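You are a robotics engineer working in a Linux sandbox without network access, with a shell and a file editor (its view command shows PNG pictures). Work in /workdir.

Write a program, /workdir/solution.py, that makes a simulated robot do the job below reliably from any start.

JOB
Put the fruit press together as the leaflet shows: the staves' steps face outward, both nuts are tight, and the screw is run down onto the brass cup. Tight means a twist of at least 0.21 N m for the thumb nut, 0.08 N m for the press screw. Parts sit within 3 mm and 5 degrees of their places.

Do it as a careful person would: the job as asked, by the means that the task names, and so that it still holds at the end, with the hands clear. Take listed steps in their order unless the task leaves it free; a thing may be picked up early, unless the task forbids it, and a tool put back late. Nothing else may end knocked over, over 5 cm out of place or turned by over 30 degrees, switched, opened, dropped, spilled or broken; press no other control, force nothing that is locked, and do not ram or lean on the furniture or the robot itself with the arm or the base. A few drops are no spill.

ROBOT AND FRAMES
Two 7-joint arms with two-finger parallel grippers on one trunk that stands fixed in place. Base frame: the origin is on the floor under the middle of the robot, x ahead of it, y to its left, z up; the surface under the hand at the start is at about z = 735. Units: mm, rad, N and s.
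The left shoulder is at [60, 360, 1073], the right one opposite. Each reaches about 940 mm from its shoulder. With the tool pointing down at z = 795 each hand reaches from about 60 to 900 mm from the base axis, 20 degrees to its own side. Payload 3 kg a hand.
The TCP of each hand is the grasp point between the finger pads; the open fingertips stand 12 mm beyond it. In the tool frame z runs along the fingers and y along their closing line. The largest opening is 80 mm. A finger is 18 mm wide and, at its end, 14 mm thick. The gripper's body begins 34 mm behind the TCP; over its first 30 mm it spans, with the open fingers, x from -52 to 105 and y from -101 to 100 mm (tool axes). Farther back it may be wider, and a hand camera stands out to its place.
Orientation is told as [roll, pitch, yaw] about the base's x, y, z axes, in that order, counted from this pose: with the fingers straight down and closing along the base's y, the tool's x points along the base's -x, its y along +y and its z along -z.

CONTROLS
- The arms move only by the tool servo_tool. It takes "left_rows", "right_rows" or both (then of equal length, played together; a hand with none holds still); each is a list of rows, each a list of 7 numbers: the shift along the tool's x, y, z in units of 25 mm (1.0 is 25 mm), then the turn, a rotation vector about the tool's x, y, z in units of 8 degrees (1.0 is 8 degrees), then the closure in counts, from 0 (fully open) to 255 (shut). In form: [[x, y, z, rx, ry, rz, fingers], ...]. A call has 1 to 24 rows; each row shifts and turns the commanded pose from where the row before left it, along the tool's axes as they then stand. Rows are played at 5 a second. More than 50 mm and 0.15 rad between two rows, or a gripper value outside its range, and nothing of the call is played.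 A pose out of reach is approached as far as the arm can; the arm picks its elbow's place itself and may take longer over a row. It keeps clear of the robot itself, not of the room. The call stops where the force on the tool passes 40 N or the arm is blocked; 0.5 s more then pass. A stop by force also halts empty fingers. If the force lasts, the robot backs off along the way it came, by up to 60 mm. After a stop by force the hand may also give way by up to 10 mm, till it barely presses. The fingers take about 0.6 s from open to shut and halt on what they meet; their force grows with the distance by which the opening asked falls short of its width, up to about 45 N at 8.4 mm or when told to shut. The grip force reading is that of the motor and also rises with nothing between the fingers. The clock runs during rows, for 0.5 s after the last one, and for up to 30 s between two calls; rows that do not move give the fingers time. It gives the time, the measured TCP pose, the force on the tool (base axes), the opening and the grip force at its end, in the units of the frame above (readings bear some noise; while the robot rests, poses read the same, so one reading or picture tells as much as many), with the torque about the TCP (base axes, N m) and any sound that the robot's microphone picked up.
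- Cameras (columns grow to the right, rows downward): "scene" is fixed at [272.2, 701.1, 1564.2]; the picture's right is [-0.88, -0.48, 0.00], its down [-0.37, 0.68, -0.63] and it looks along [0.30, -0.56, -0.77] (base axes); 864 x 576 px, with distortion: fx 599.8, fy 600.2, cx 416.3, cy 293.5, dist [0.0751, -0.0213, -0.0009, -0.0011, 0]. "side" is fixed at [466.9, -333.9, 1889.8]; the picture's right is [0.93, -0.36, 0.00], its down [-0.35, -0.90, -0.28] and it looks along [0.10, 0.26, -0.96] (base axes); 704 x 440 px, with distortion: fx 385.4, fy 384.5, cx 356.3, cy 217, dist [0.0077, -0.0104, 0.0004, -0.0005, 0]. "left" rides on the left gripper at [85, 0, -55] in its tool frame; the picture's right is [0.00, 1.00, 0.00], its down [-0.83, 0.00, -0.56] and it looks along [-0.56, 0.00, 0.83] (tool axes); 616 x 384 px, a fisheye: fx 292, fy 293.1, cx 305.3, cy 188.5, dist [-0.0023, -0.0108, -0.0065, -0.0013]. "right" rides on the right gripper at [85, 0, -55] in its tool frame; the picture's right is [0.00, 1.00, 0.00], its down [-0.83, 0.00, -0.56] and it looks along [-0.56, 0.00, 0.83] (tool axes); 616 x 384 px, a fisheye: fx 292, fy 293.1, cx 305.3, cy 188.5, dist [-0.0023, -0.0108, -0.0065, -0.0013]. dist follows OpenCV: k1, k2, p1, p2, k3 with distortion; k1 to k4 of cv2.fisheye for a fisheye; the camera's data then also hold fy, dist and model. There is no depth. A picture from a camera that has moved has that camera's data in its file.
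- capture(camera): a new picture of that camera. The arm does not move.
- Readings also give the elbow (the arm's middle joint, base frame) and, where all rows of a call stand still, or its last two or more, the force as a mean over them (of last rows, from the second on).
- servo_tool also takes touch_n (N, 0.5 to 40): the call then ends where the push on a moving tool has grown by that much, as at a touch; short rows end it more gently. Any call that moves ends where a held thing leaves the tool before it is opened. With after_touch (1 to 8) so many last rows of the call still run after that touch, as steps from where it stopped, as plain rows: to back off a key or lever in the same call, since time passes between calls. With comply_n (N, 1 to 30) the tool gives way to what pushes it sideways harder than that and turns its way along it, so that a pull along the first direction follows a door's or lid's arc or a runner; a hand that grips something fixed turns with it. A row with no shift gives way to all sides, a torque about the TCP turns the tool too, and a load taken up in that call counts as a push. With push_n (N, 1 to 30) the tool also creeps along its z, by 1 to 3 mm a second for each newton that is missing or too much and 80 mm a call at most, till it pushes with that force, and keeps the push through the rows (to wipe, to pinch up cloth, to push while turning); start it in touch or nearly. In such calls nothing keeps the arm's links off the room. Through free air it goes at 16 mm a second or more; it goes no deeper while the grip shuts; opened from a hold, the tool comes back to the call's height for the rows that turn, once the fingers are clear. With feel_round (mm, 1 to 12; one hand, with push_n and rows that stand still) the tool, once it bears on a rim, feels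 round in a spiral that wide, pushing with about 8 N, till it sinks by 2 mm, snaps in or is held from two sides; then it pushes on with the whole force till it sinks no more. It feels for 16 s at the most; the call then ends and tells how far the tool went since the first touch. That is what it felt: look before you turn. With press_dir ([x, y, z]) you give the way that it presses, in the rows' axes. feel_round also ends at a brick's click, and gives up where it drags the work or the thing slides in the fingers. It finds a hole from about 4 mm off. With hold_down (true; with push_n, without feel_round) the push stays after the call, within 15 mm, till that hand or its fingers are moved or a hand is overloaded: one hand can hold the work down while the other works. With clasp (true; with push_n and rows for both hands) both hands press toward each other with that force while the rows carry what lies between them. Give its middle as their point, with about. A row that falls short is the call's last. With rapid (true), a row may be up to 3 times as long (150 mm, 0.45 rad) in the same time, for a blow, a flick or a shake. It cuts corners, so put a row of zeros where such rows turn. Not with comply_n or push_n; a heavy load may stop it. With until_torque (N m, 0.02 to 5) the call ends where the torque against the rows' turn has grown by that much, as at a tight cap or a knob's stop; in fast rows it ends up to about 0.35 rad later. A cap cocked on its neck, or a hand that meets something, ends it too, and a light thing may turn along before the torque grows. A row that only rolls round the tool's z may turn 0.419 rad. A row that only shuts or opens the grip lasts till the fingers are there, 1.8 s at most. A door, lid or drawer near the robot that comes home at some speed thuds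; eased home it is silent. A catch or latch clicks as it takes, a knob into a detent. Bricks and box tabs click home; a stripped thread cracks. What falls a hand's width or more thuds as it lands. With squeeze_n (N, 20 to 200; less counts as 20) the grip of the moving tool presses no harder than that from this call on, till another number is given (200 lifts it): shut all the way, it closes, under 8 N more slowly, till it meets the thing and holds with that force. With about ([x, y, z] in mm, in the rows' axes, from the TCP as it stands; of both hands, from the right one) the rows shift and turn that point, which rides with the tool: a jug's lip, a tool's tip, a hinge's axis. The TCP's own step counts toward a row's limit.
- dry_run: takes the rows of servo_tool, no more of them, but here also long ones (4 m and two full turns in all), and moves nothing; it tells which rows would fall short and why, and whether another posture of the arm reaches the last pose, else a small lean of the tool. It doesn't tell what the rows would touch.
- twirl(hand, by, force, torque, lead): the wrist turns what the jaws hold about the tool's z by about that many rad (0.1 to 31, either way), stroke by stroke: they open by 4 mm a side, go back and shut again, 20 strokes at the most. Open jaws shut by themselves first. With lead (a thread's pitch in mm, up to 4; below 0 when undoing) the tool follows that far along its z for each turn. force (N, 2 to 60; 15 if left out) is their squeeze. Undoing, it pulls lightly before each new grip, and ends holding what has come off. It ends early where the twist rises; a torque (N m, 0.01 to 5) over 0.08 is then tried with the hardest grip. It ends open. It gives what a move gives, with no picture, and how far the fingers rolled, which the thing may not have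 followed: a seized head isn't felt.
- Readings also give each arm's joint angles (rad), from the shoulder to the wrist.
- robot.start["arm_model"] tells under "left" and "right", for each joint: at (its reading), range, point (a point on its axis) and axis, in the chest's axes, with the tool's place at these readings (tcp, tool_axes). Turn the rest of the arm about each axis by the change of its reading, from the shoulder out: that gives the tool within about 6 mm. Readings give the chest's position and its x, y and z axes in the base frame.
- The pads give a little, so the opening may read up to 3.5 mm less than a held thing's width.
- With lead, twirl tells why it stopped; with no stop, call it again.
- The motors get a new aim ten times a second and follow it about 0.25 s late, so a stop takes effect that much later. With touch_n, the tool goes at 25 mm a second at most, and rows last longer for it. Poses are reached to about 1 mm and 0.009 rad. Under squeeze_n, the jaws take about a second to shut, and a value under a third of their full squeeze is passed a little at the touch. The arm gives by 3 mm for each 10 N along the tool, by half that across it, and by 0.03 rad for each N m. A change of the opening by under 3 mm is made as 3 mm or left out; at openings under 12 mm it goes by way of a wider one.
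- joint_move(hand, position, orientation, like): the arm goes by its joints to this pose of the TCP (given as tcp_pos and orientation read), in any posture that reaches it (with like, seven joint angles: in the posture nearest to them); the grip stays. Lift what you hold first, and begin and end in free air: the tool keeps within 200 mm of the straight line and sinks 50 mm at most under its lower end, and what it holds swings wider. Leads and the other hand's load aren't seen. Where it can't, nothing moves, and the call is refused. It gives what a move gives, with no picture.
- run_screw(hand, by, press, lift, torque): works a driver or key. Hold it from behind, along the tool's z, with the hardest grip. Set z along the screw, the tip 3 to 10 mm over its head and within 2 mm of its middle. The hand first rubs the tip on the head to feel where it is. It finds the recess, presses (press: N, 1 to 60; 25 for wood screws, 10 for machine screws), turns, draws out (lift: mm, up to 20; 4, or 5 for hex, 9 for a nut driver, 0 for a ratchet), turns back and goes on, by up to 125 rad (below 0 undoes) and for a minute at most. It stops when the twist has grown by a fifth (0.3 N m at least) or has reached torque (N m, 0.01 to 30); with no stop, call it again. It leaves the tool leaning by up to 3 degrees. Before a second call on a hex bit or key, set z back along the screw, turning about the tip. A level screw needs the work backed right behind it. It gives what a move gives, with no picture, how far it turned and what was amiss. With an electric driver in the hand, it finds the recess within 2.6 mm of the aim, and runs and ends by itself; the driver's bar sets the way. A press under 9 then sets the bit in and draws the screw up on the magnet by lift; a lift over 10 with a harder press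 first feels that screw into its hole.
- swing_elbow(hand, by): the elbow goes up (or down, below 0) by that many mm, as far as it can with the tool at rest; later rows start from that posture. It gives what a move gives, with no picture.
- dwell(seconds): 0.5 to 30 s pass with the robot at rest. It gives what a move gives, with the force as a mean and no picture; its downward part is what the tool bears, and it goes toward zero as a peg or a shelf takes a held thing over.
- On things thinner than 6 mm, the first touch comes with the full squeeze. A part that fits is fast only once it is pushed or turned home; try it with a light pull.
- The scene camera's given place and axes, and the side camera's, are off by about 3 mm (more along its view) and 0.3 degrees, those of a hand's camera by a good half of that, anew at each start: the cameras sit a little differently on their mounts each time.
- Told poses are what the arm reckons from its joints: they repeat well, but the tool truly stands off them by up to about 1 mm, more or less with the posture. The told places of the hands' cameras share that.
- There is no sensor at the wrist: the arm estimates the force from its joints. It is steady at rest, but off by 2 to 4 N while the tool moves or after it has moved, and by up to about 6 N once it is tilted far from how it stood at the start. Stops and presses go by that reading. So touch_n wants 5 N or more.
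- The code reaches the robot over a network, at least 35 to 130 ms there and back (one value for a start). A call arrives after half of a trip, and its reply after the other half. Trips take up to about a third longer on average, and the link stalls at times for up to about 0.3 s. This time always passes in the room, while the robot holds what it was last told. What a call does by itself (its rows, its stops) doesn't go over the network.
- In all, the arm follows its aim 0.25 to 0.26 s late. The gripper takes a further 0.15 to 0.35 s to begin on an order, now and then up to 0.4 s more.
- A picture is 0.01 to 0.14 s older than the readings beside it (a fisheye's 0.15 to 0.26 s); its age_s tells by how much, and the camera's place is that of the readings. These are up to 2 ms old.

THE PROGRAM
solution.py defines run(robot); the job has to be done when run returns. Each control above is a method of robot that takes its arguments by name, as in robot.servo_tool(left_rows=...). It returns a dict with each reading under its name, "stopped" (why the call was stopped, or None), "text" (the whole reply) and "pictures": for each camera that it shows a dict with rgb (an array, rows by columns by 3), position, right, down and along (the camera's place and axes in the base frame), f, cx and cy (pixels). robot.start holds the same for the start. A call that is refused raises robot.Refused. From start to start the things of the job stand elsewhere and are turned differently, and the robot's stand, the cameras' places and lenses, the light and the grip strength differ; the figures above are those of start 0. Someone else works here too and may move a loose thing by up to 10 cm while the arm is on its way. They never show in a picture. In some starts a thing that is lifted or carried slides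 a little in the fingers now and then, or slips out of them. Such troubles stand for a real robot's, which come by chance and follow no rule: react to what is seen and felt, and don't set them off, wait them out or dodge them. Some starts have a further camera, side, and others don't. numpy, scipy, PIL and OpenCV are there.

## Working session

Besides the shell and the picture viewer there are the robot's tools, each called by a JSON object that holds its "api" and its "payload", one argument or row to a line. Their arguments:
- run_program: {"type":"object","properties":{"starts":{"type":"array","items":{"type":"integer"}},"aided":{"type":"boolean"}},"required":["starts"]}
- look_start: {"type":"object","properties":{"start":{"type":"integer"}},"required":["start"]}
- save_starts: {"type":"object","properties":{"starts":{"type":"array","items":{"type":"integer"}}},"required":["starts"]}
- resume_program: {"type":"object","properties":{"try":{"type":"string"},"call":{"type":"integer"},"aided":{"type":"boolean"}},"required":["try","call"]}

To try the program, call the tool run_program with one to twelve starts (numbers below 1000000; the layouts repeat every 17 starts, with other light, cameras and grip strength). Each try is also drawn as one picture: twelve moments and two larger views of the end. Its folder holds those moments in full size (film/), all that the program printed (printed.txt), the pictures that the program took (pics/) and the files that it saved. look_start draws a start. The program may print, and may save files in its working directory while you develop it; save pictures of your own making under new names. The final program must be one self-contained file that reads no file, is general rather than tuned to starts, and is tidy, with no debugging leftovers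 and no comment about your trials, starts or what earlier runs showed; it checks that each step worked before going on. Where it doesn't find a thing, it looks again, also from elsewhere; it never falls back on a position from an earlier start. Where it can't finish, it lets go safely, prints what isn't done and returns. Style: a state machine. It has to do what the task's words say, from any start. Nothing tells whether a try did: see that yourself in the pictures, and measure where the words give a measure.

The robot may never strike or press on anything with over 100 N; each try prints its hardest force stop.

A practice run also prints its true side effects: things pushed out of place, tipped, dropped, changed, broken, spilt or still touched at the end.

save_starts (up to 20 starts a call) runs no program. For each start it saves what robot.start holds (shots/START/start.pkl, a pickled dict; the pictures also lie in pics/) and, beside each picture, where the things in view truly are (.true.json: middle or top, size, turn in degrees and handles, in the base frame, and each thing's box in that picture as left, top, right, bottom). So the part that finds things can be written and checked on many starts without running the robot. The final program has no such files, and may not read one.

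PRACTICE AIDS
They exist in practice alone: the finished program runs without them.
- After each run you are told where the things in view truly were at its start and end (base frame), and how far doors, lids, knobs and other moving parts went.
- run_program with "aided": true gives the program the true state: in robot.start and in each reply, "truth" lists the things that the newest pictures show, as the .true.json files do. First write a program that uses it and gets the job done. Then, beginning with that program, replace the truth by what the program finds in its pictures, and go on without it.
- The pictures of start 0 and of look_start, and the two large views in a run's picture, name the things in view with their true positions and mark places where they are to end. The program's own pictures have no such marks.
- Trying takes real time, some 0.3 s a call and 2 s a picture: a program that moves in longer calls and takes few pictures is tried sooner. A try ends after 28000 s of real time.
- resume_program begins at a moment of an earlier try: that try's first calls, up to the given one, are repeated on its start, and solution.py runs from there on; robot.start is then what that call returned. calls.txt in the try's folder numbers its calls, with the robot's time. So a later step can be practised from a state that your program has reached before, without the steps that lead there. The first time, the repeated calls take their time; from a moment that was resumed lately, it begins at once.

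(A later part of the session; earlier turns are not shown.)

```bash
cd /workdir && cat src/3_vision.py
```

```text
# ---------------------------------------------------------------- pictures

CAMERA = frame(85, 0, -55, pitch=-34.2) @ frame(yaw=90)     # as built, in the tool frame


@dataclass(eq=False)
class Mount:
    """Where a hand's camera sits in the tool frame."""
    pose: np.ndarray


class View:
    """A picture of a hand's camera, with the tool's pose and opening."""

    def __init__(self, picture, pose, mount, opening):
        self.pose, self.mount = pose, mount
        self.fingers = Thing("fingers", finger_shape(opening), np.eye(4), held=True)
        self.focal = np.array([picture["f"], picture.get("fy", picture["f"])])
        self.centre = np.array([picture["cx"], picture["cy"]]) - 0.5
        self.lens = np.r_[np.asarray(picture["dist"], float)[3::-1], 1]
        self.image = cv2.GaussianBlur(picture["rgb"].astype(np.float32), (0, 0), 0.6)

    def to_camera(self, thing=None):
        """The pose that takes a thing's points, or the base frame's, to the camera's axes."""
        if thing is None:
            return inv(self.pose @ self.mount.pose)
        return (inv(self.mount.pose) if thing.held else self.to_camera()) @ thing.pose

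    def project(self, points):
        radius = np.hypot(points[..., 0], points[..., 1]) + 1e-9
        angle = np.arctan2(radius, points[..., 2])
        scale = angle * np.polyval(self.lens, np.minimum(angle, 1.2) ** 2) / radius
        return points[..., :2] * scale[..., None] * self.focal + self.centre

    def shows(self, pixels):
        """Whether the pixels lie in the lens's circle and above the gripper's body."""
        across, down = np.moveaxis((pixels - self.centre) / self.focal, -1, 0)
        return ((np.hypot(across, down) < 1.0) & (pixels[..., 1] > 3)
                & (down < 0.63 - 0.2 * across ** 2))

    def sample(self, pixels, image=None):
        return cv2.remap(self.image if image is None else image, pixels.astype(np.float32),
                         None, cv2.INTER_LINEAR, borderMode=cv2.BORDER_REPLICATE)


class Sighting:
    """The edges of a thing that one view should show, and the contrast across each."""
    STEP = 0.25

    def __init__(self, view, thing, others, slack):
        self.view, self.thing = view, thing
        to_camera = view.to_camera(thing)
        eye = inv(to_camera)[:3, 3]
        edges = np.vstack([thing.shape.marks] + [
            solid.edges(eye) for solid in thing.shape.solids if solid.sharp])
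        edges = move_edges(to_camera, edges)
        edges = edges[view.shows(view.project(edges[:, :3]))]
        for other in [] if thing is view.fingers else {thing, view.fingers, *others}:
            pose = view.to_camera(other)
            for solid in other.shape.solids:
                grow = -0.15 if other is thing else 1.0
                edges = edges[~solid.moved(pose).hides(edges[:, :3], np.zeros(3), grow)]
        pixels = view.project(edges[:, :3])
        along = view.project(edges[:, :3] + edges[:, 3:6]) - pixels
        per_mm = norm(along, axis=1)
        scale = view.focal[0] / norm(edges[:, :3], axis=1)
        keep = per_mm > 0.3 * scale
        self.points = apply(inv(to_camera), edges[keep, :3])
        self.pixels, along = pixels[keep], along[keep] / per_mm[keep, None]
        self.normals = along[:, ::-1] * [1, -1]
        if not keep.any():
            return
        self.middle = int((slack * scale.max() + 4) / self.STEP)
        offsets = np.arange(-self.middle - 3, self.middle + 4) * self.STEP
        across = self.pixels[:, None] + self.normals[:, None] * offsets[:, None]
        profile = sum(view.sample(across + k * along[:, None]) for k in (-1, 0, 1)) / 3
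        slope = profile[:, 6:] - profile[:, :-6]
        sign = edges[keep, 6:]
        self.contrast = np.where(sign, np.maximum(sign * slope[..., 0], 0),
                                 norm(slope, axis=2) / math.sqrt(3))

    def offsets(self):
        """How far each edge has moved across itself since the sighting was made, in pixels."""
        pixels = self.view.project(apply(self.view.to_camera(self.thing), self.points))
        return ((pixels - self.pixels) * self.normals).sum(axis=1)

    def slopes(self, body, axes):
        """Change of the offsets with each of the body's six moves that is named."""
        pose, before = body.pose, self.offsets()
        columns = []
        for step in np.eye(6)[axes] * 0.05:
            body.pose = pose @ twist(step)
            columns.append((self.offsets() - before) / 0.05)
        body.pose = pose
        return np.array(columns).T

    def peaks(self):
        c = self.contrast
        is_peak = (c[:, 1:-1] >= c[:, 2:]) & (c[:, 1:-1] > c[:, :-2])
        return np.pad(is_peak * np.clip((c[:, 1:-1] - 3) / 12, 0, 1), ((0, 0), (1, 1)))

    def rating(self, blur):
        """For each edge and offset, how near a clear edge of the picture is."""
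        span = np.arange(-int(2 * blur / self.STEP), int(2 * blur / self.STEP) + 1)
        peaks = np.pad(self.peaks(), ((0, 0), (len(span) // 2,) * 2))
        width = self.contrast.shape[1]
        return np.max([peaks[:, i:i + width] * math.exp(-(k * self.STEP / blur) ** 2)
                       for i, k in enumerate(span)], axis=0)

    def matches(self, reach):
        """Offset and strength of the picture's best edge near each of the model's."""
        grid = (np.arange(self.contrast.shape[1]) - self.middle) * self.STEP
        near = np.exp(-((grid - self.offsets()[:, None]) / reach) ** 2)
        peaks = self.peaks()
        best = np.argmax(peaks * near * self.contrast ** 0.3, axis=1)
        best = np.clip(best, 1, len(grid) - 2)
        rows = np.arange(len(best))
        a, b, c = (self.contrast[rows, best + k] for k in (-1, 0, 1))
        fine = np.clip(0.5 * (a - c) / np.minimum(a - 2 * b + c, -1e-6), -1, 1)
        return grid[best] + fine * self.STEP, peaks[rows, best] * (near[rows, best] > 0.1)


def sight(pairs, others, slack):
    sightings = [Sighting(view, thing, others, slack) for view, thing in pairs]
    return [s for s in sightings if len(s.points) >= 6]


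def search(sightings, body, spread):
    """Move the body, within the spread of its six moves, to where the edges match best."""
    spread = np.asarray(spread, float)
    axes = spread > 0
    slopes = [s.slopes(body, axes) for s in sightings]
    random = np.random.default_rng(0)
    best = np.zeros((1, axes.sum()))
    for share, blur, count in ((1, 2.5, 2500), (0.25, 1.6, 1200), (0.08, 1.0, 600)):
        tries = best[random.integers(len(best), size=count)]
        tries = np.vstack([best, tries + random.uniform(-share, share, tries.shape)])
        score = -0.02 * sum(len(s.points) for s in sightings) * (tries ** 2).mean(axis=1)
        for s, slope in zip(sightings, slopes):
            rating = s.rating(blur)
            index = np.rint((tries * spread[axes]) @ slope.T / s.STEP).astype(int) + s.middle
            index = np.clip(index, 0, rating.shape[1] - 1)
            score += rating[np.arange(len(rating)), index].sum(axis=1)
        best = tries[np.argsort(-score)[:12]]
    move = np.zeros(6)
    move[axes] = best[0] * spread[axes]
    body.pose = body.pose @ twist(move)


def adjust(sightings, priors):
    """Robust least squares on the edges. Priors: {body: (pose, its six uncertainties)}.

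    Returns the share of the edges that the pictures show where they should be.
    """
    axes = {body: np.asarray(sigma) > 0 for body, (_, sigma) in priors.items()}
    ends = np.cumsum([a.sum() for a in axes.values()])
    columns = {body: slice(end - axes[body].sum(), end) for body, end in zip(axes, ends)}
    stiffness = np.concatenate([np.asarray(sigma, float)[axes[body]] ** -2
                                for body, (_, sigma) in priors.items()])
    blocks = []
    for s in sightings:
        blocks.append(np.zeros((len(s.points), ends[-1])))
        for body in {s.thing, s.view, s.view.mount} & set(priors):
            blocks[-1][:, columns[body]] = s.slopes(body, axes[body])
    jacobian = np.vstack(blocks)
    for reach in (2.5, 1.8, 1.3, 1.0, 1.0):
        found, strength = np.hstack([s.matches(reach) for s in sightings])
        error = np.concatenate([s.offsets() for s in sightings]) - found
        drift = np.concatenate([untwist(inv(pose) @ body.pose)[axes[body]]
                                for body, (pose, _) in priors.items()])
        step = np.zeros(ends[-1])
        for _ in range(4):
            weight = strength / (1 + ((error + jacobian @ step) / (0.4 * reach)) ** 2) / 0.7 ** 2
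            step = -np.linalg.solve((jacobian.T * weight) @ jacobian + np.diag(stiffness),
                                    jacobian.T @ (weight * error) + stiffness * drift)
        for body in priors:
            move = np.zeros(6)
            move[axes[body]] = step[columns[body]]
            body.pose = body.pose @ twist(move)
    return float(np.mean(strength * np.exp(-(error + jacobian @ step) ** 2)))


def measure(thing, views, spread, others=(), sigma=None):
    """Fit the thing's pose to the views; returns how well it matches, 0 to 1."""
    spread = np.asarray(spread, float)
    pairs = [(view, thing) for view in views]
    prior = thing.pose, spread if sigma is None else sigma
    size = max(norm(s.pose[:3, 3]) + norm(s.half) for s in thing.shape.solids)
    sightings = sight(pairs, others, norm(spread[:3]) + math.radians(spread[3:].max()) * size)
    if sightings:
        search(sightings, thing, spread)
        sightings = sight(pairs, others, 2)
    return adjust(sightings, {thing: prior}) if sightings else 0.0


def calibrate(mount, views, base=None):
    """Fit the camera's mount to the finger pads in its views, and to the base if given."""
    pairs = [(view, view.fingers) for view in views]
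    priors = {mount: (CAMERA, (2, 2, 2.5, 0.15, 0.15, 0.15))}
    if base is None:
        search(sight(pairs, [], 8), mount, (6, 6, 7, 0, 0, 0))
    else:
        measure(base, views, (4, 4, 4, 0, 0, 3))
        pairs += [(view, base) for view in views]
        priors[base] = base.pose, (9, 9, 9, 0, 0, 9)
        priors.update({view: (view.pose, (0.3, 0.3, 0.3, 0.06, 0.06, 0.06)) for view in views})
    return [adjust(sight(pairs, [], 2), priors) for _ in range(2)][-1]
```

```bash
cd /workdir && cat src/4_survey.py
```

```text
# ---------------------------------------------------------------- finding things

# Mean and spread of log(red / green), log(green / blue) and log(green), less the table's.
COLOURS = {
    "table": ((0.0, 0.0, -0.03), (0.035, 0.06, 0.25)),
    "red": ((0.53, -0.05, -0.75), (0.2, 0.1, 0.5)),
    "print": ((0.6, 0.0, -1.4), (0.35, 0.3, 0.55)),
    "brass": ((0.08, 0.52, 0.03), (0.09, 0.28, 0.3)),
    "wood": ((0.14, 0.19, -0.22), (0.07, 0.09, 0.25)),
    "brown": ((0.19, 0.19, -0.8), (0.08, 0.16, 0.33)),
    "dark": ((0.0, 0.0, -1.15), (0.09, 0.18, 0.6)),
    "steel": ((-0.02, -0.12, -0.15), (0.045, 0.07, 0.5)),
}


def likeness(tones, colour, shade=0.0):
    """In the shade a material looks darker and richer."""
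    mean, spread = np.array(COLOURS[colour], np.float32)
    mean += shade * np.array([mean[0], mean[1], -0.8])
    return np.exp(-(((tones - mean) / spread) ** 2).sum(axis=-1) / 2)


def stand_out(image, blur):
    return image - cv2.GaussianBlur(image, (0, 0), blur)


class Chart:
    """Maps of the materials at given heights above the table, fused from several views."""
    CELL = 2.5

    def __init__(self, views, xs=(230, 1120), ys=(-720, 720), masked=()):
        grid = np.meshgrid(np.arange(*xs, self.CELL), np.arange(*ys, self.CELL), indexing="ij")
        self.ground = np.stack([*grid, np.full_like(grid[0], TABLE)], axis=-1)
        self.views = views
        self.tones = [self.tones_of(view, masked) for view in views]
        self.levels = {}

    def tones_of(self, view, masked):
        """The picture's tones less the table's, and where no hand or masked thing is seen."""
        red, green, blue = np.moveaxis(np.log(view.image + 4), -1, 0)
        tones = np.dstack([red - green, green - blue, green])
        cover = np.zeros(green.shape, np.uint8)
        for thing in [view.fingers, *masked]:
            for solid in thing.shape.solids:
                hull = view.project(apply(view.to_camera(thing), surface([solid], 12)))
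                cv2.polylines(cover, [hull := cv2.convexHull(hull.astype(np.int32))], True, 1,
                              11 if thing.held else 3)
                cv2.fillConvexPoly(cover, hull, 1)
        free = view.shows(np.moveaxis(np.indices(green.shape)[::-1], 0, -1))
        free = (free & (cover == 0)).astype(np.float32)
        x, y = np.mgrid[330:1000:8, -620:620:8]
        pixels = view.project(apply(view.to_camera(), np.dstack([x, y, 0 * x + TABLE])))
        seen = view.sample(pixels, tones)[view.sample(pixels, free) > 0.9]
        seen = seen[seen[:, 2] >= np.percentile(seen[:, 2], 40)] if len(seen) else np.zeros((1, 3))
        table = np.median(seen, axis=0)
        for _ in range(8):
            weight = np.exp(-(((seen - table) / (0.03, 0.04, 0.15)) ** 2).sum(axis=1)) + 1e-9
            table = weight @ seen / weight.sum()
        return np.dstack([tones - table, free]).astype(np.float32)

    def layer(self, colour, height):
        """How much each cell at that height looks like the material."""
        if height not in self.levels:
            level = []
            for view, tones in zip(self.views, self.tones):
                points = apply(view.to_camera(), self.ground + height * UP).astype(np.float32)
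                drop = (view.pose @ view.mount.pose)[2, 3] - TABLE - height
                seen = view.sample(view.project(points), tones)
                steep = max(drop, 0) / norm(points, axis=-1)
                level.append((seen[..., :3].astype(np.float16),
                              (seen[..., 3] * steep ** 8).astype(np.float32)))
            self.levels = {height: level}
        alike = sum(weight * likeness(seen, colour) for seen, weight in self.levels[height])
        return alike / (sum(weight for _, weight in self.levels[height]) + 1e-3)

    def templates(self, shape):
        """For each material and height, the shape's top faces against their surroundings."""
        reach = max(norm(s.pose[:2, 3]) + norm(s.half) for s in shape.solids if s.colour) + 14
        axis = np.arange(-int(reach / self.CELL), int(reach / self.CELL) + 1) * self.CELL
        x, y = np.meshgrid(axis, axis, indexing="ij")
        faces = []
        for solid in shape.solids:
            if solid.colour:
                top = solid.pose[2, 3] + (solid.half[2] if solid.pose[2, 2] > 0.99 else 0)
                gap = solid.distance(np.dstack([x, y, 0 * x + top - 0.01]))
                if solid.colour == "print":
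                    gap = np.hypot((x - solid.pose[0, 3]) * 2, y - solid.pose[1, 3]) - solid.half[0]
                faces.append((solid.colour, round(top), gap))
        templates = {}
        for colour, top in sorted({face[:2] for face in faces}, key=lambda face: face[::-1]):
            own = np.min([g for c, t, g in faces if (c, t) == (colour, top)], axis=0)
            alike = np.min([g for c, t, g in faces if c == colour], axis=0)
            higher = np.min([g for c, t, g in faces if t > top] + [0 * x + 9], axis=0)
            inside = np.clip(1 - own / 1.2, 0, 1) * (higher > 0.5)
            around = (own < 12) & (alike > 4)
            if inside.any():
                templates[colour, top] = inside / inside.sum() - around / max(around.sum(), 1)
        if shape.alone:
            gap = np.min([g for _, _, g in faces], axis=0)
            around = (gap > 6) & (gap < 14)
            templates["table", 0] = 0.5 * around / around.sum()
        return templates

    def peaks(self, shape, taken=(), count=1, turns=None):
        """The best (score, pose) pairs for the shape standing on the table, clear of the taken."""
        templates = self.templates(shape)
        layers = [self.layer(*key) for key in templates]
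        size = len(next(iter(templates.values())))
        if turns is None:
            turns = np.arange(0, shape.period, 330 / size) if shape.period > 30 else [0]
        best = np.full(self.ground.shape[:2], -1.0, np.float32)
        best_turn = np.zeros_like(best)
        for turn in turns:
            spin = cv2.getRotationMatrix2D(((size - 1) / 2,) * 2, turn, 1)
            score = sum(cv2.filter2D(layer, -1, cv2.warpAffine(template, spin, (size, size)),
                                     borderType=cv2.BORDER_CONSTANT)
                        for layer, template in zip(layers, templates.values())) / len(layers)
            best_turn[score > best] = turn
            best = np.maximum(best, score)
        for thing in taken:
            for solid in thing.solids():
                level = self.ground + (solid.pose[2, 3] - TABLE) * UP
                best[solid.distance(level) < 10] = -1
        found = []
        for _ in range(count):
            cell = np.unravel_index(np.argmax(best), best.shape)
            found.append((float(best[cell]), frame(*self.ground[cell], best_turn[cell])))
            best[norm(self.ground - self.ground[cell], axis=-1) < 26] = -1
        return found

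    def find(self, name, taken, count=1, shape=None, turns=None):
        """Up to so many things of that name whose colours and edges the views bear out."""
        shape = shape or SHAPES[name]
        rated = []
        for score, pose in self.peaks(shape, taken, count + 2, turns):
            if score > 0.15 and (len(rated) < count or score > 0.7 * rated[count - 1][1]):
                thing = Thing(name, shape, pose)
                match = measure(thing, self.views, (6, 6, 0, 0, 0, min(shape.period, 6)), taken)
                rated.append((score * match, score, thing))
        rated.sort(key=lambda entry: -entry[0])
        return [thing for rating, _, thing in rated[:count] if rating > 0.08]


def lookalikes(thing):
    """Its pose, and the poses that fill nearly the same space."""
    middle = frame(*thing.shape.middle)
    quarters = range(0, 360, 90)
    turns = {"stave": [frame(yaw=a, roll=b) for a in quarters for b in (0, 180)],
             "beam": [frame(roll=a) for a in quarters],
             "cup": [np.eye(4), frame(roll=180)],
             "nut": [frame(yaw=a, roll=b) for a in (0, 15) for b in (0, 180)]}
    return [thing.pose @ middle @ turn @ inv(middle) for turn in turns.get(thing.name, [np.eye(4)])]


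class Hunt:
    """The search for a fallen thing, which may stand, lie or lean at any height.

    A state is the place of its middle, its heading, its lean and its turn about its own axis.
    """
    LEANS = {0: 2, 50: 1, 70: 1, 90: 4, 110: 1, 130: 1, 180: 1}     # with the effort spent on each

    def __init__(self, thing, views, region, others):
        self.thing, self.views, self.others, self.room = thing, views, others, Room(others)
        self.solids = [solid for solid in thing.shape.solids if solid.colour]
        colours = {solid.colour for solid in self.solids}
        self.chart = Chart(views, *region, masked=[
            other for other in others
            if other.name == "base" or colours & {solid.colour for solid in other.shape.solids}])
        self.gains = {}
        for (view, tones), colour in itertools.product(zip(views, self.chart.tones), colours):
            shades = [likeness(tones[..., :3], colour, shade) for shade in (0, 0.5, 1)]
            alike = np.max(shades, axis=0) ** 0.7 * tones[..., 3]
            self.gains[view, colour] = (stand_out(alike, 25) - 0.2) * tones[..., 3]
        self.cores = [surface([replace(solid, half=np.maximum(solid.half - 2.5, 0.1))], 14)
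                      for solid in self.solids]
        self.middle = thing.shape.middle
        self.random = np.random.default_rng(0)

    def poses(self, states):
        poses = np.tile(np.eye(4), (len(states), 1, 1))
        poses[:, :3, :3] = Rotation.from_euler("ZYZ", states[:, 3:], degrees=True).as_matrix()
        poses[:, :3, 3] = states[:, :3] - poses[:, :3, :3] @ self.middle
        return poses

    def seeds(self):
        """For each lean, states that put one of the thing's solids on a patch of its colour."""
        heights = np.arange(8, 100, 15)
        odds = np.array([[stand_out(self.chart.layer(solid.colour, height), 8)
                          for solid in self.solids] for height in heights], float).clip(1e-3) ** 2
        for angle, effort in self.LEANS.items():
            count = 2500 * effort
            cells = self.random.choice(odds.size, count, p=odds.ravel() / odds.sum())
            level, which, i, j = np.unravel_index(cells, odds.shape)
            turns = np.c_[self.random.uniform(0, 360, count), np.full(count, angle),
                          90 * self.random.integers(4, size=count)]
            offsets = np.array([solid.pose[:3, 3] - self.middle for solid in self.solids])[which]
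            offsets = Rotation.from_euler("ZYZ", turns, degrees=True).apply(offsets)
            yield effort, np.c_[self.chart.ground[i, j] + heights[level, None] * UP - offsets, turns]

    def plausible(self, poses):
        """How likely each pose is for lying low and not within other things."""
        points = apply_all(poses, np.vstack(self.cores)[::2])
        sunk = np.clip(self.room.depths(points) / 3, 0, 1).mean(axis=1)
        lowest = points[..., 2].min(axis=1) - TABLE
        return (1 - sunk) ** 4 * np.interp(lowest, (-6, 0, 5, 30, 70, 140), (0, 1, 1, 0.8, 0.6, 0))

    def cover(self, states):
        """How much of the thing's colours each state would cover in the views."""
        poses, total = self.poses(states), 0
        for view, (solid, core) in itertools.product(self.views, zip(self.solids, self.cores)):
            seen = view.to_camera() @ poses
            points = apply_all(seen, core)
            ray = points.mean(axis=1, keepdims=True)
            ray = (ray @ seen[:, :3, :3])[:, 0] @ solid.pose[:3, :3] / norm(ray, axis=2)
            gain = view.sample(view.project(points), self.gains[view, solid.colour]).mean(axis=1)
            total += gain * (np.abs(ray) @ (solid.half.prod() / solid.half))
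        return total * self.plausible(poses)

    def guesses(self):
        """The best few poses of each lean, by their colours."""
        for effort, states in self.seeds():
            rating = self.cover(states)
            for size in np.geomspace(1, 0.15, 30):
                best = np.argsort(-rating)[:int(300 * effort * size)]
                states, rating = states[best], rating[best]
                tries = states + size * self.random.normal(0, (6, 6, 6, 12, 0, 0), states.shape)
                rated = self.cover(tries)
                states[rated > rating], rating = tries[rated > rating], np.maximum(rated, rating)
            for _ in range(effort + 1):
                best = states[[np.argmax(rating)]]
                gaps = norm((states - best)[:, :3], axis=1) + np.abs(wrap((states - best)[:, 3]))
                rating[gaps < 20] = -np.inf
                yield self.poses(best)[0]

    def settle(self, guesses, spread):
        """Give the thing the pose, measured from each guess, that most edges bear out."""
        thing, rated = self.thing, []
        for thing.pose in list(guesses):
            match = measure(thing, self.views, spread, self.others)
            shown = sight([(view, thing) for view in self.views], self.others, 1)
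            weight = (sum(len(s.points) for s in shown) / 400) ** 0.3
            rated.append((match * weight * self.plausible(thing.pose[None])[0] ** 0.5, thing.pose))
        self.rated = sorted(round(float(r), 2) for r, _ in rated)[::-1]
        rating, thing.pose = max(rated, key=lambda entry: entry[0])
        return rating

    def run(self, hints):
        """Returns how well the views show the thing at the pose that it is given."""
        self.settle([*hints, *self.guesses()], (7, 7, 6, 6, 6, 8))
        return self.settle(lookalikes(self.thing), (5, 5, 4, 3, 3, 5))
```

```bash
cd /workdir && cat src/5_arms.py src/6_plans.py
```

```text
# ---------------------------------------------------------------- the arms

LINK_RADIUS = 48.0


def palm_points():
    """Points on the gripper's body and on what stands out from it, in the tool frame."""
    body = surface([box(40, 204, (-110, -34))], 8)
    body[:, 0] *= np.interp(body[:, 2], (-76, -36), (1.55, 1))
    fittings = [box((-52, -30), 32, (-82, -46)), box((28, 90), 24, (-98, -68)),
                box(36, 24, (-28, 5), at=CAMERA)]
    return np.vstack([body, surface(fittings, 8), surface([box(56, (-92, -44), (-150, -110))], 14)])


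def finger_points(opening):
    return surface([box(width, sorted((side * opening / 2, side * (opening / 2 + thick))), z)
                    for width, thick, z in ((18, 14, (-6, 12)), (20, 19, (-20, -6)),
                                            (20, 24, (-34, -20))) for side in (1, -1)], 5)


PALM = palm_points()


def stance(pose, near):
    """A tool pose as its place, its heading (counted from near that one) and its lean."""
    yaw = near + wrap(heading(pose @ FINGERS_DOWN) - near)
    return np.r_[pose[:3, 3], yaw, untwist(frame(yaw=-yaw) @ pose @ FINGERS_DOWN)[3:5]]


def pose_of(stance):
    return frame(*stance[:4]) @ twist([0, 0, 0, *stance[4:], 0]) @ FINGERS_DOWN


def between(start, end, step=45.0, turn=8.0):
    """The stances after the start up to the end, at most so many mm and degrees apart."""
    count = max(1, norm((end - start)[:3]) / step, norm((end - start)[3:]) / turn)
    return np.linspace(start, end, math.ceil(count) + 1)[1:]


def straight(start, end, step=45.0):
    """The poses on the shortest way from one pose to another."""
    start = stance(start, 0)
    return [pose_of(s) for s in between(start, stance(end, start[3]), step)]


class Setback(Exception):
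    """A step did not work."""


class Room:
    """The solids that a hand has to keep clear of."""

    def __init__(self, things):
        self.solids = [solid for thing in things for solid in thing.solids()]
        middles = np.array([s.pose[:3, 3] for s in self.solids]).reshape(-1, 3)
        halves = np.array([np.abs(s.pose[:3, :3]) @ s.half for s in self.solids]).reshape(-1, 3)
        self.low, self.high = middles - halves, middles + halves

    def depths(self, points):
        """How deep each point lies within the solids; below 0 outside them."""
        depth = np.full(points.shape[:-1], -10.0)
        for solid, low, high in zip(self.solids, self.low - 10, self.high + 10):
            near = ((points > low) & (points < high)).all(axis=-1)
            depth[near] = np.maximum(depth[near], -solid.distance(points[near]))
        return depth

    def gaps(self, points, within):
        """The distances from the points to those solids that may be so near."""
        beyond = np.maximum(points.min(axis=0) - self.high, self.low - points.max(axis=0))
        near = itertools.compress(self.solids, beyond.max(axis=1) < within)
        return np.array([solid.distance(points).min() for solid in near] + [within])


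class Arm:
    """One arm: its readings, its camera, what it can reach and how it gets there."""
    MARGIN = 18.0       # kept from all things on the way
    CRUISE = 80.0       # and from the table

    def __init__(self, robot, side, readings):
        self.robot, self.side, self.readings = robot, side, readings
        self.sign = 1 if side == "left" else -1
        self.shoulder = (np.array(robot.start["chest position"])
                         + robot.start["arm_model"][side]["point"][0])
        self.mount = Mount(CAMERA)
        self.closure = 0
        self.load = None        # what it holds, as a thing in the tool frame

    def reading(self, name):
        return self.readings[f"{self.side}_{name}"]

    @property
    def pose(self):
        roll, pitch, yaw = np.degrees(self.reading("orientation"))
        return frame(*self.reading("tcp_pos"), yaw, pitch, roll) @ FINGERS_DOWN

    @property
    def opening(self):
        return self.reading("gripper_width")

    @opening.setter
    def opening(self, width):
        """Takes effect with the next rows."""
        self.closure = int(np.clip(round(255 * (1 - width / 80)), 0, 255))

    def look(self):
        picture = self.robot.capture(camera=self.side)["pictures"][self.side]
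        return View(picture, self.pose, self.mount, self.opening)

    # What it can reach

    def easy_yaw(self, pose):
        """The heading at which the wrist is midway between its stops."""
        x, y, _ = pose[:3, 3] - self.shoulder
        return math.degrees(math.atan2(y, x)) - 45 * self.sign

    @property
    def wound(self):
        """How far the wrist stands turned from its middle."""
        return self.sign * (math.degrees(self.reading("joint angles")[6]) + 45)

    def links(self, pose):
        """Middles of the links behind the hand; the wrist's centre comes last."""
        along = pose[:3, 2]
        flange = pose[:3, 3] - 207 * along
        across = np.cross(along, self.shoulder - flange)
        across /= norm(across)
        wrist = flange + 88 * np.cross(across, along)
        return np.array([flange, flange + 35 * along, flange + 65 * along,
                         wrist - 50 * across, wrist + 50 * across, wrist])

    def strain(self, pose):
        """How near the pose is to the arm's limits; infinite beyond them."""
        links = self.links(pose) - self.shoulder
        near, far = norm(links[0, :2]), norm(links[-1])
        wound = abs(wrap(heading(pose @ FINGERS_DOWN) - self.easy_yaw(pose)))
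        if near < 245 or far > 715 or wound > 164 + (715 - far) / 2:
            return math.inf
        return (max(0, 285 - near) / 20 + (max(0, far - 650) / 30) ** 2
                + (max(0, wound - 120) / 35) ** 2 + far / 1000 + wound / 200)

    def cost(self, pose, fingers, room):
        """How awkward it is to come down to the pose; infinite where that won't do."""
        strain = max(self.strain(pose), self.strain(shifted(pose, 110 * UP)))
        if strain == math.inf:
            return strain
        for points, radius, easy in ((apply(pose, fingers), 0, 6), (apply(pose, PALM), 0, 15),
                                     (self.links(pose), LINK_RADIUS, 25)):
            gaps = room.gaps(points, easy + radius) - radius
            if gaps.min() < -1 or points[:, 2].min() - radius < TABLE + 0.5:
                return math.inf
            strain += easy / 4 * np.maximum((easy + 1.5) / (gaps + 1.5) - 1, 0).sum()
        return strain

    def above(self, pose, room, points=None, floor=MARGIN):
        """The lowest pose straight over the given one that has the margin all round."""
        points = self.outline() if points is None else points
        pose = shifted(pose, max(0, TABLE + floor - apply(pose, points)[:, 2].min()) * UP)
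        while True:
            gap = min(room.gaps(apply(pose, points), self.MARGIN).min(),
                      room.gaps(self.links(pose), self.MARGIN + LINK_RADIUS).min() - LINK_RADIUS)
            if gap >= self.MARGIN - 0.01:
                return pose
            pose = shifted(pose, max(self.MARGIN - gap, 6) * UP)

    def outline(self):
        """Points on the hand and on what it holds."""
        opening = max(self.opening, 80 * (1 - self.closure / 255))
        load = [surface(self.load.solids(), 12)] if self.load else []
        return np.vstack([PALM[::2], finger_points(opening)[::3], *load])

    # How it gets there

    def ends(self, goal):
        """The stances here and at the goal, with headings that keep the wrist off its stops."""
        return (stance(self.pose, self.easy_yaw(self.pose) + self.wound),
                stance(goal, self.easy_yaw(goal) + np.clip(self.wound, -8, 8)))

    def route(self, goal, room):
        """Poses up from here, along the lowest arch over all in the way, and down to the goal."""
        start, end = self.ends(goal)
        track = np.vstack([start, between(start, end, 25, 10)])
        points = self.outline()
        floor = self.CRUISE if apart(self.pose, goal) > 30 else self.MARGIN
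        heights = np.array([self.above(pose_of(s), room, points, floor)[2, 3] for s in track])
        needed = np.pad(np.where(heights > track[:, 2] + 0.01, heights, 0), 1)
        track[:, 2] = heights = np.max([needed[:-2], heights, needed[2:]], axis=0)
        corners = [0]
        while corners[-1] < len(track) - 1:
            rise = heights[corners[-1] + 1:] - heights[corners[-1]]
            slopes = rise / np.arange(1, len(rise) + 1)
            corners.append(corners[-1] + 1 + np.flatnonzero(slopes > slopes.max() - 0.01)[-1])
        stops = [start, *track[corners], end]
        return [pose_of(s) for a, b in zip(stops, stops[1:]) if norm(b - a) > 0.01
                for s in [*between(a, b), b]] + [goal]

    def rows(self, poses):
        steps = [untwist(inv(a) @ b) for a, b in zip([self.pose] + poses, poses)]
        return [(step / (25, 25, 25, 8, 8, 8)).round(5).tolist() + [self.closure] for step in steps]

    def can_carry(self, pick, put):
        """Whether the arm, from its present posture, would get to the one pose and the other."""
        here, end = self.ends(put)
        low, lift = stance(pick, here[3]), np.r_[100 * UP, 0, 0, 0]
        stops = [here, low, low + lift, end + lift, end]
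        poses = [pose_of(s) for a, b in zip(stops, stops[1:]) for s in between(a, b, 150, 25)]
        reply = self.robot.dry_run(**{f"{self.side}_rows": self.rows(poses)})
        return f"{self.side} hand would fall short" not in reply

    def call(self, control, **arguments):
        """Run one of the robot's controls; returns whether it ended early."""
        reply = getattr(self.robot, control)(**arguments)
        self.readings.update(reply)
        return bool(reply["stopped"]) or "out of reach" in reply["text"]

    def play(self, poses, **options):
        rows = self.rows(poses)
        return any(self.call("servo_tool", **{f"{self.side}_rows": rows[i:i + 24]}, **options)
                   for i in range(0, len(rows), 24))

    def move(self, goal, step=45.0, **options):
        """Go straight to the goal and come to rest; returns whether it ended early."""
        return self.play(straight(self.pose, goal, step) + [goal], **options)

    def travel(self, goal, room):
        for _ in range(2):
            if not self.play(self.route(goal, room)):
                return
            self.check_load()
        raise Setback(f"the {self.side} arm was stopped on its way")

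    def park(self, room):
        """Go high and aside, and bring the elbow back up if it has swung out."""
        rest = hand_frame(400, 560 * self.sign, 1130)
        if apart(self.pose, rest) > 20:
            self.travel(rest, room)
        if abs(self.reading("joint angles")[2]) > 0.5:
            self.call("joint_move", hand=self.side, position=rest[:3, 3].tolist(),
                      orientation=[0, 0, 0], like=[-0.5, -0.4, 0, 2.4, 0, 1.1, -0.5])

    def lower(self, goal, touch, beyond=0.0):
        """Go down to the goal, or so far beyond, till the tool bears on something.

        Returns how high above the goal it is left.
        """
        end = shifted(goal, -beyond * UP)
        for _ in range(4):
            over = at_height(goal, self.pose[2, 3])
            poses = straight(self.pose, over, 5) + straight(over, end, 3 if beyond else 5) + [end]
            stopped = self.play(poses, touch_n=touch)
            self.check_load()
            left = self.pose[2, 3] - goal[2, 3]
            if not stopped or left < 1.5 or over[2, 3] - self.pose[2, 3] < 1.5:
                break
        return left

    def grip(self, width):
        self.opening = width
        self.play([self.pose])

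    def press(self, poses, force, **options):
        """Play the poses while pushing straight down."""
        down = (-UP @ self.pose[:3, :3]).round(4).tolist()
        return self.play(poses, push_n=force, press_dir=down, **options)

    def rolls(self, angle, step):
        """The poses that turn the tool clockwise about its own axis."""
        count = math.ceil(abs(angle) / step)
        return [self.pose @ frame(yaw=angle * (k + 1) / count) for k in range(count)]

    def feel_twist(self, angle):
        """Turn a little and come to rest; returns the twist against it, in N m."""
        poses = self.rolls(angle, angle)
        self.play(poses * 2)
        return self.reading("ft_torque")[2]

    def check_load(self):
        if self.load and self.opening < 3:
            raise Setback(f"the {self.load.name} has slipped out of the fingers")


def move_together(arms, goals):
    """Both hands go to their goals at once, high above the table."""
    rows = [arm.rows([pose_of(s) for s in between(*arm.ends(goal))])
            for arm, goal in zip(arms, goals)]
    count = max(map(len, rows)) + 2
    rows = [own + [[0] * 6 + [arm.closure]] * (count - len(own)) for arm, own in zip(arms, rows)]
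    for first in range(0, count, 24):
        if arms[0].call("servo_tool", **{f"{arm.side}_rows": own[first:first + 24]
                                         for arm, own in zip(arms, rows)}):
            break


# ---------------------------------------------------------------- the leaflet's steps

@dataclass(eq=False)
class Grip:
    """A way to hold a part: the tool's pose in the part's frame."""
    pose: np.ndarray
    cost: float = 0.0
    roll: float = 0.0       # how far the hand leans along its closing line while it closes

    @property
    def approach(self):
        return self.pose @ frame(z=6, roll=self.roll) @ frame(z=-6)

    @property
    def upright(self):
        return self.pose[2, 2] < -0.999 and norm(self.pose[:2, 3]) < 0.1


def pinches(x, y, floor, yaw=0, tilts=(0, 10, -10, 20, -20, 30, -30), cost=0.0, weight=1.0, roll=0):
    """Grips whose pads cover the point x, y and whose tips come down to the floor's height."""
    grips = []
    for tilt in tilts:
        height = floor + 6 * math.cos(math.radians(tilt)) + 9 * math.sin(math.radians(abs(tilt)))
        grips.append(Grip(hand_frame(x, y, height, yaw, tilt) @ frame(z=-6),
                          cost + weight * (tilt / 20) ** 2, roll))
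    return grips


def stave_grips():
    return [grip for yaw in (90, -90) for y in (0, -3.5, 3.5)
            for grip in pinches(-3, y, 83.5, yaw, (0, 10, -10, 20, -20, 30), abs(y) / 7)]


def hoop_grips(radius):
    """By a lug, the hand leaning outward."""
    grips = []
    for tilt in (0, 10, 20, 30, 38):
        x = radius + 2 + 9 * math.cos(math.radians(tilt)) + 6 * math.sin(math.radians(tilt))
        grips += pinches(x, 0, 2, 0, [tilt], 0, 0.5) + pinches(x, 0, 2, 180, [-tilt], 1, 0.5)
    return grips


def low_grips(highest):
    """For a low round part; those that are high or off its middle serve in tight places."""
    return pinches(0, 0, 2, weight=3) + [
        grip for x in (0, -5) for grip in pinches(x, 0, highest, 0, (0, 6, 12, 15, 22), 5 - x)]


def beam_grips():
    """By its sides, or else by its bush."""
    return ([grip for x in (0, -25, 25, -50, 50) for roll in (0, 9, -9) for grip in
             pinches(x, 0, 7.5 if roll else 5, cost=(x / 25) ** 2 + abs(roll) / 2, roll=roll)]
            + [grip for yaw in range(15, 180, 15) for grip in pinches(0, 0, 17.5, yaw, cost=10)])


@dataclass
class Step:
    """One kind of part and where it goes."""
    name: str
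    host: str           # the thing that takes it
    seats: list         # its poses in the host's frame
    depth: float        # how far above its seat it begins to go in
    width: float        # of the place where it is held
    grips: list
    thread: float = 0.0     # how much of that depth it is screwed down

    def __post_init__(self):
        room = Room([Thing(self.name, SHAPES[self.name], np.eye(4))])
        self.grips = [grip for grip in self.grips
                      if room.gaps(apply(grip.approach, PALM), 8).min() > 5
                      and room.gaps((grip.pose @ CAMERA)[None, :3, 3], 40).min() > 36]


STEPS = [
    Step("stave", "base", POCKETS, 18, 8, stave_grips()),
    Step("wide hoop", "base", [frame(z=FLOOR, yaw=90)], 82, 9.8, hoop_grips(68.3)),
    Step("narrow hoop", "base", [frame(z=127, yaw=90)], 18, 9.8, hoop_grips(62.2)),
    Step("plate", "base", [frame(z=FLOOR)], 82, 27.2, pinches(0, 0, 53)),
    Step("cup", "plate", [frame(z=59.5)], 12.5, 35.6, low_grips(8)),
    Step("beam", "base", [frame(z=SHOULDER)], 32, 29.8, beam_grips()),
    Step("nut", "base", [frame(x, z=190) for x in (-POST, POST)], 14.5, 30.5, low_grips(8), 7.5),
    Step("screw", "beam", [frame(z=-32)], 58, 23.4, pinches(0, 0, 100, weight=20), 21),
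]
PLAY = 16.0     # how much wider than a part the fingers open
TABLETOP = Thing("table", Shape([]), np.eye(4))


@dataclass
class Plan:
    """Which arm takes which part where, and how it holds it."""
    step: Step
    arm: Arm
    part: Thing
    grip: Grip
    host: Thing
    seat: np.ndarray    # the part's pose to be, in the host's frame
    tries: int = 0

    @property
    def target(self):
        return self.host.pose @ self.seat

    def reversed(self):
        """The plan that puts the part back where it was taken from."""
        return Plan(replace(self.step, depth=52, thread=0), self.arm, self.part, self.grip,
                    TABLETOP, self.part.pose)


def make_plan(step, parts, host, things, arms, penalty):
    """The easiest of the moves that bring all the parts to the step's seats, or None.

    The penalty is a further cost for an arm and a grip.
    """
    turns = [frame(yaw=yaw) for yaw in np.arange(0, 360, SHAPES[step.name].period or 10)]
    fingers = finger_points(step.width + PLAY)
    options = list(itertools.product(arms, step.grips))
    picks, puts = [], []
    for part in parts:
        room = Room([thing for thing in things if thing is not part])
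        picks.append([[arm.cost(part.pose @ turn @ grip.approach, fingers, room) for turn in turns]
                      for arm, grip in options])
    room = Room([thing for thing in things if [thing] != parts])
    for seat in step.seats:
        puts.append([[arm.cost(host.pose @ seat @ turn @ grip.pose, fingers, room)
                      for turn in turns] for arm, grip in options])
    total = (np.min(picks, axis=2)[:, None] + np.min(puts, axis=2)[None]
             + [grip.cost + penalty(arm, grip) for arm, grip in options])
    best = total.min(axis=2)
    i, j = min(zip(*linear_sum_assignment(np.minimum(best, 1000))), key=lambda pair: best[pair])
    if best[i, j] == math.inf:
        return None
    k = np.argmin(total[i, j])
    arm, grip = options[k]
    parts[i].pose = parts[i].pose @ turns[np.argmin(picks[i][k])]
    return Plan(step, arm, parts[i], grip, host, step.seats[j] @ turns[np.argmin(puts[j][k])])
```

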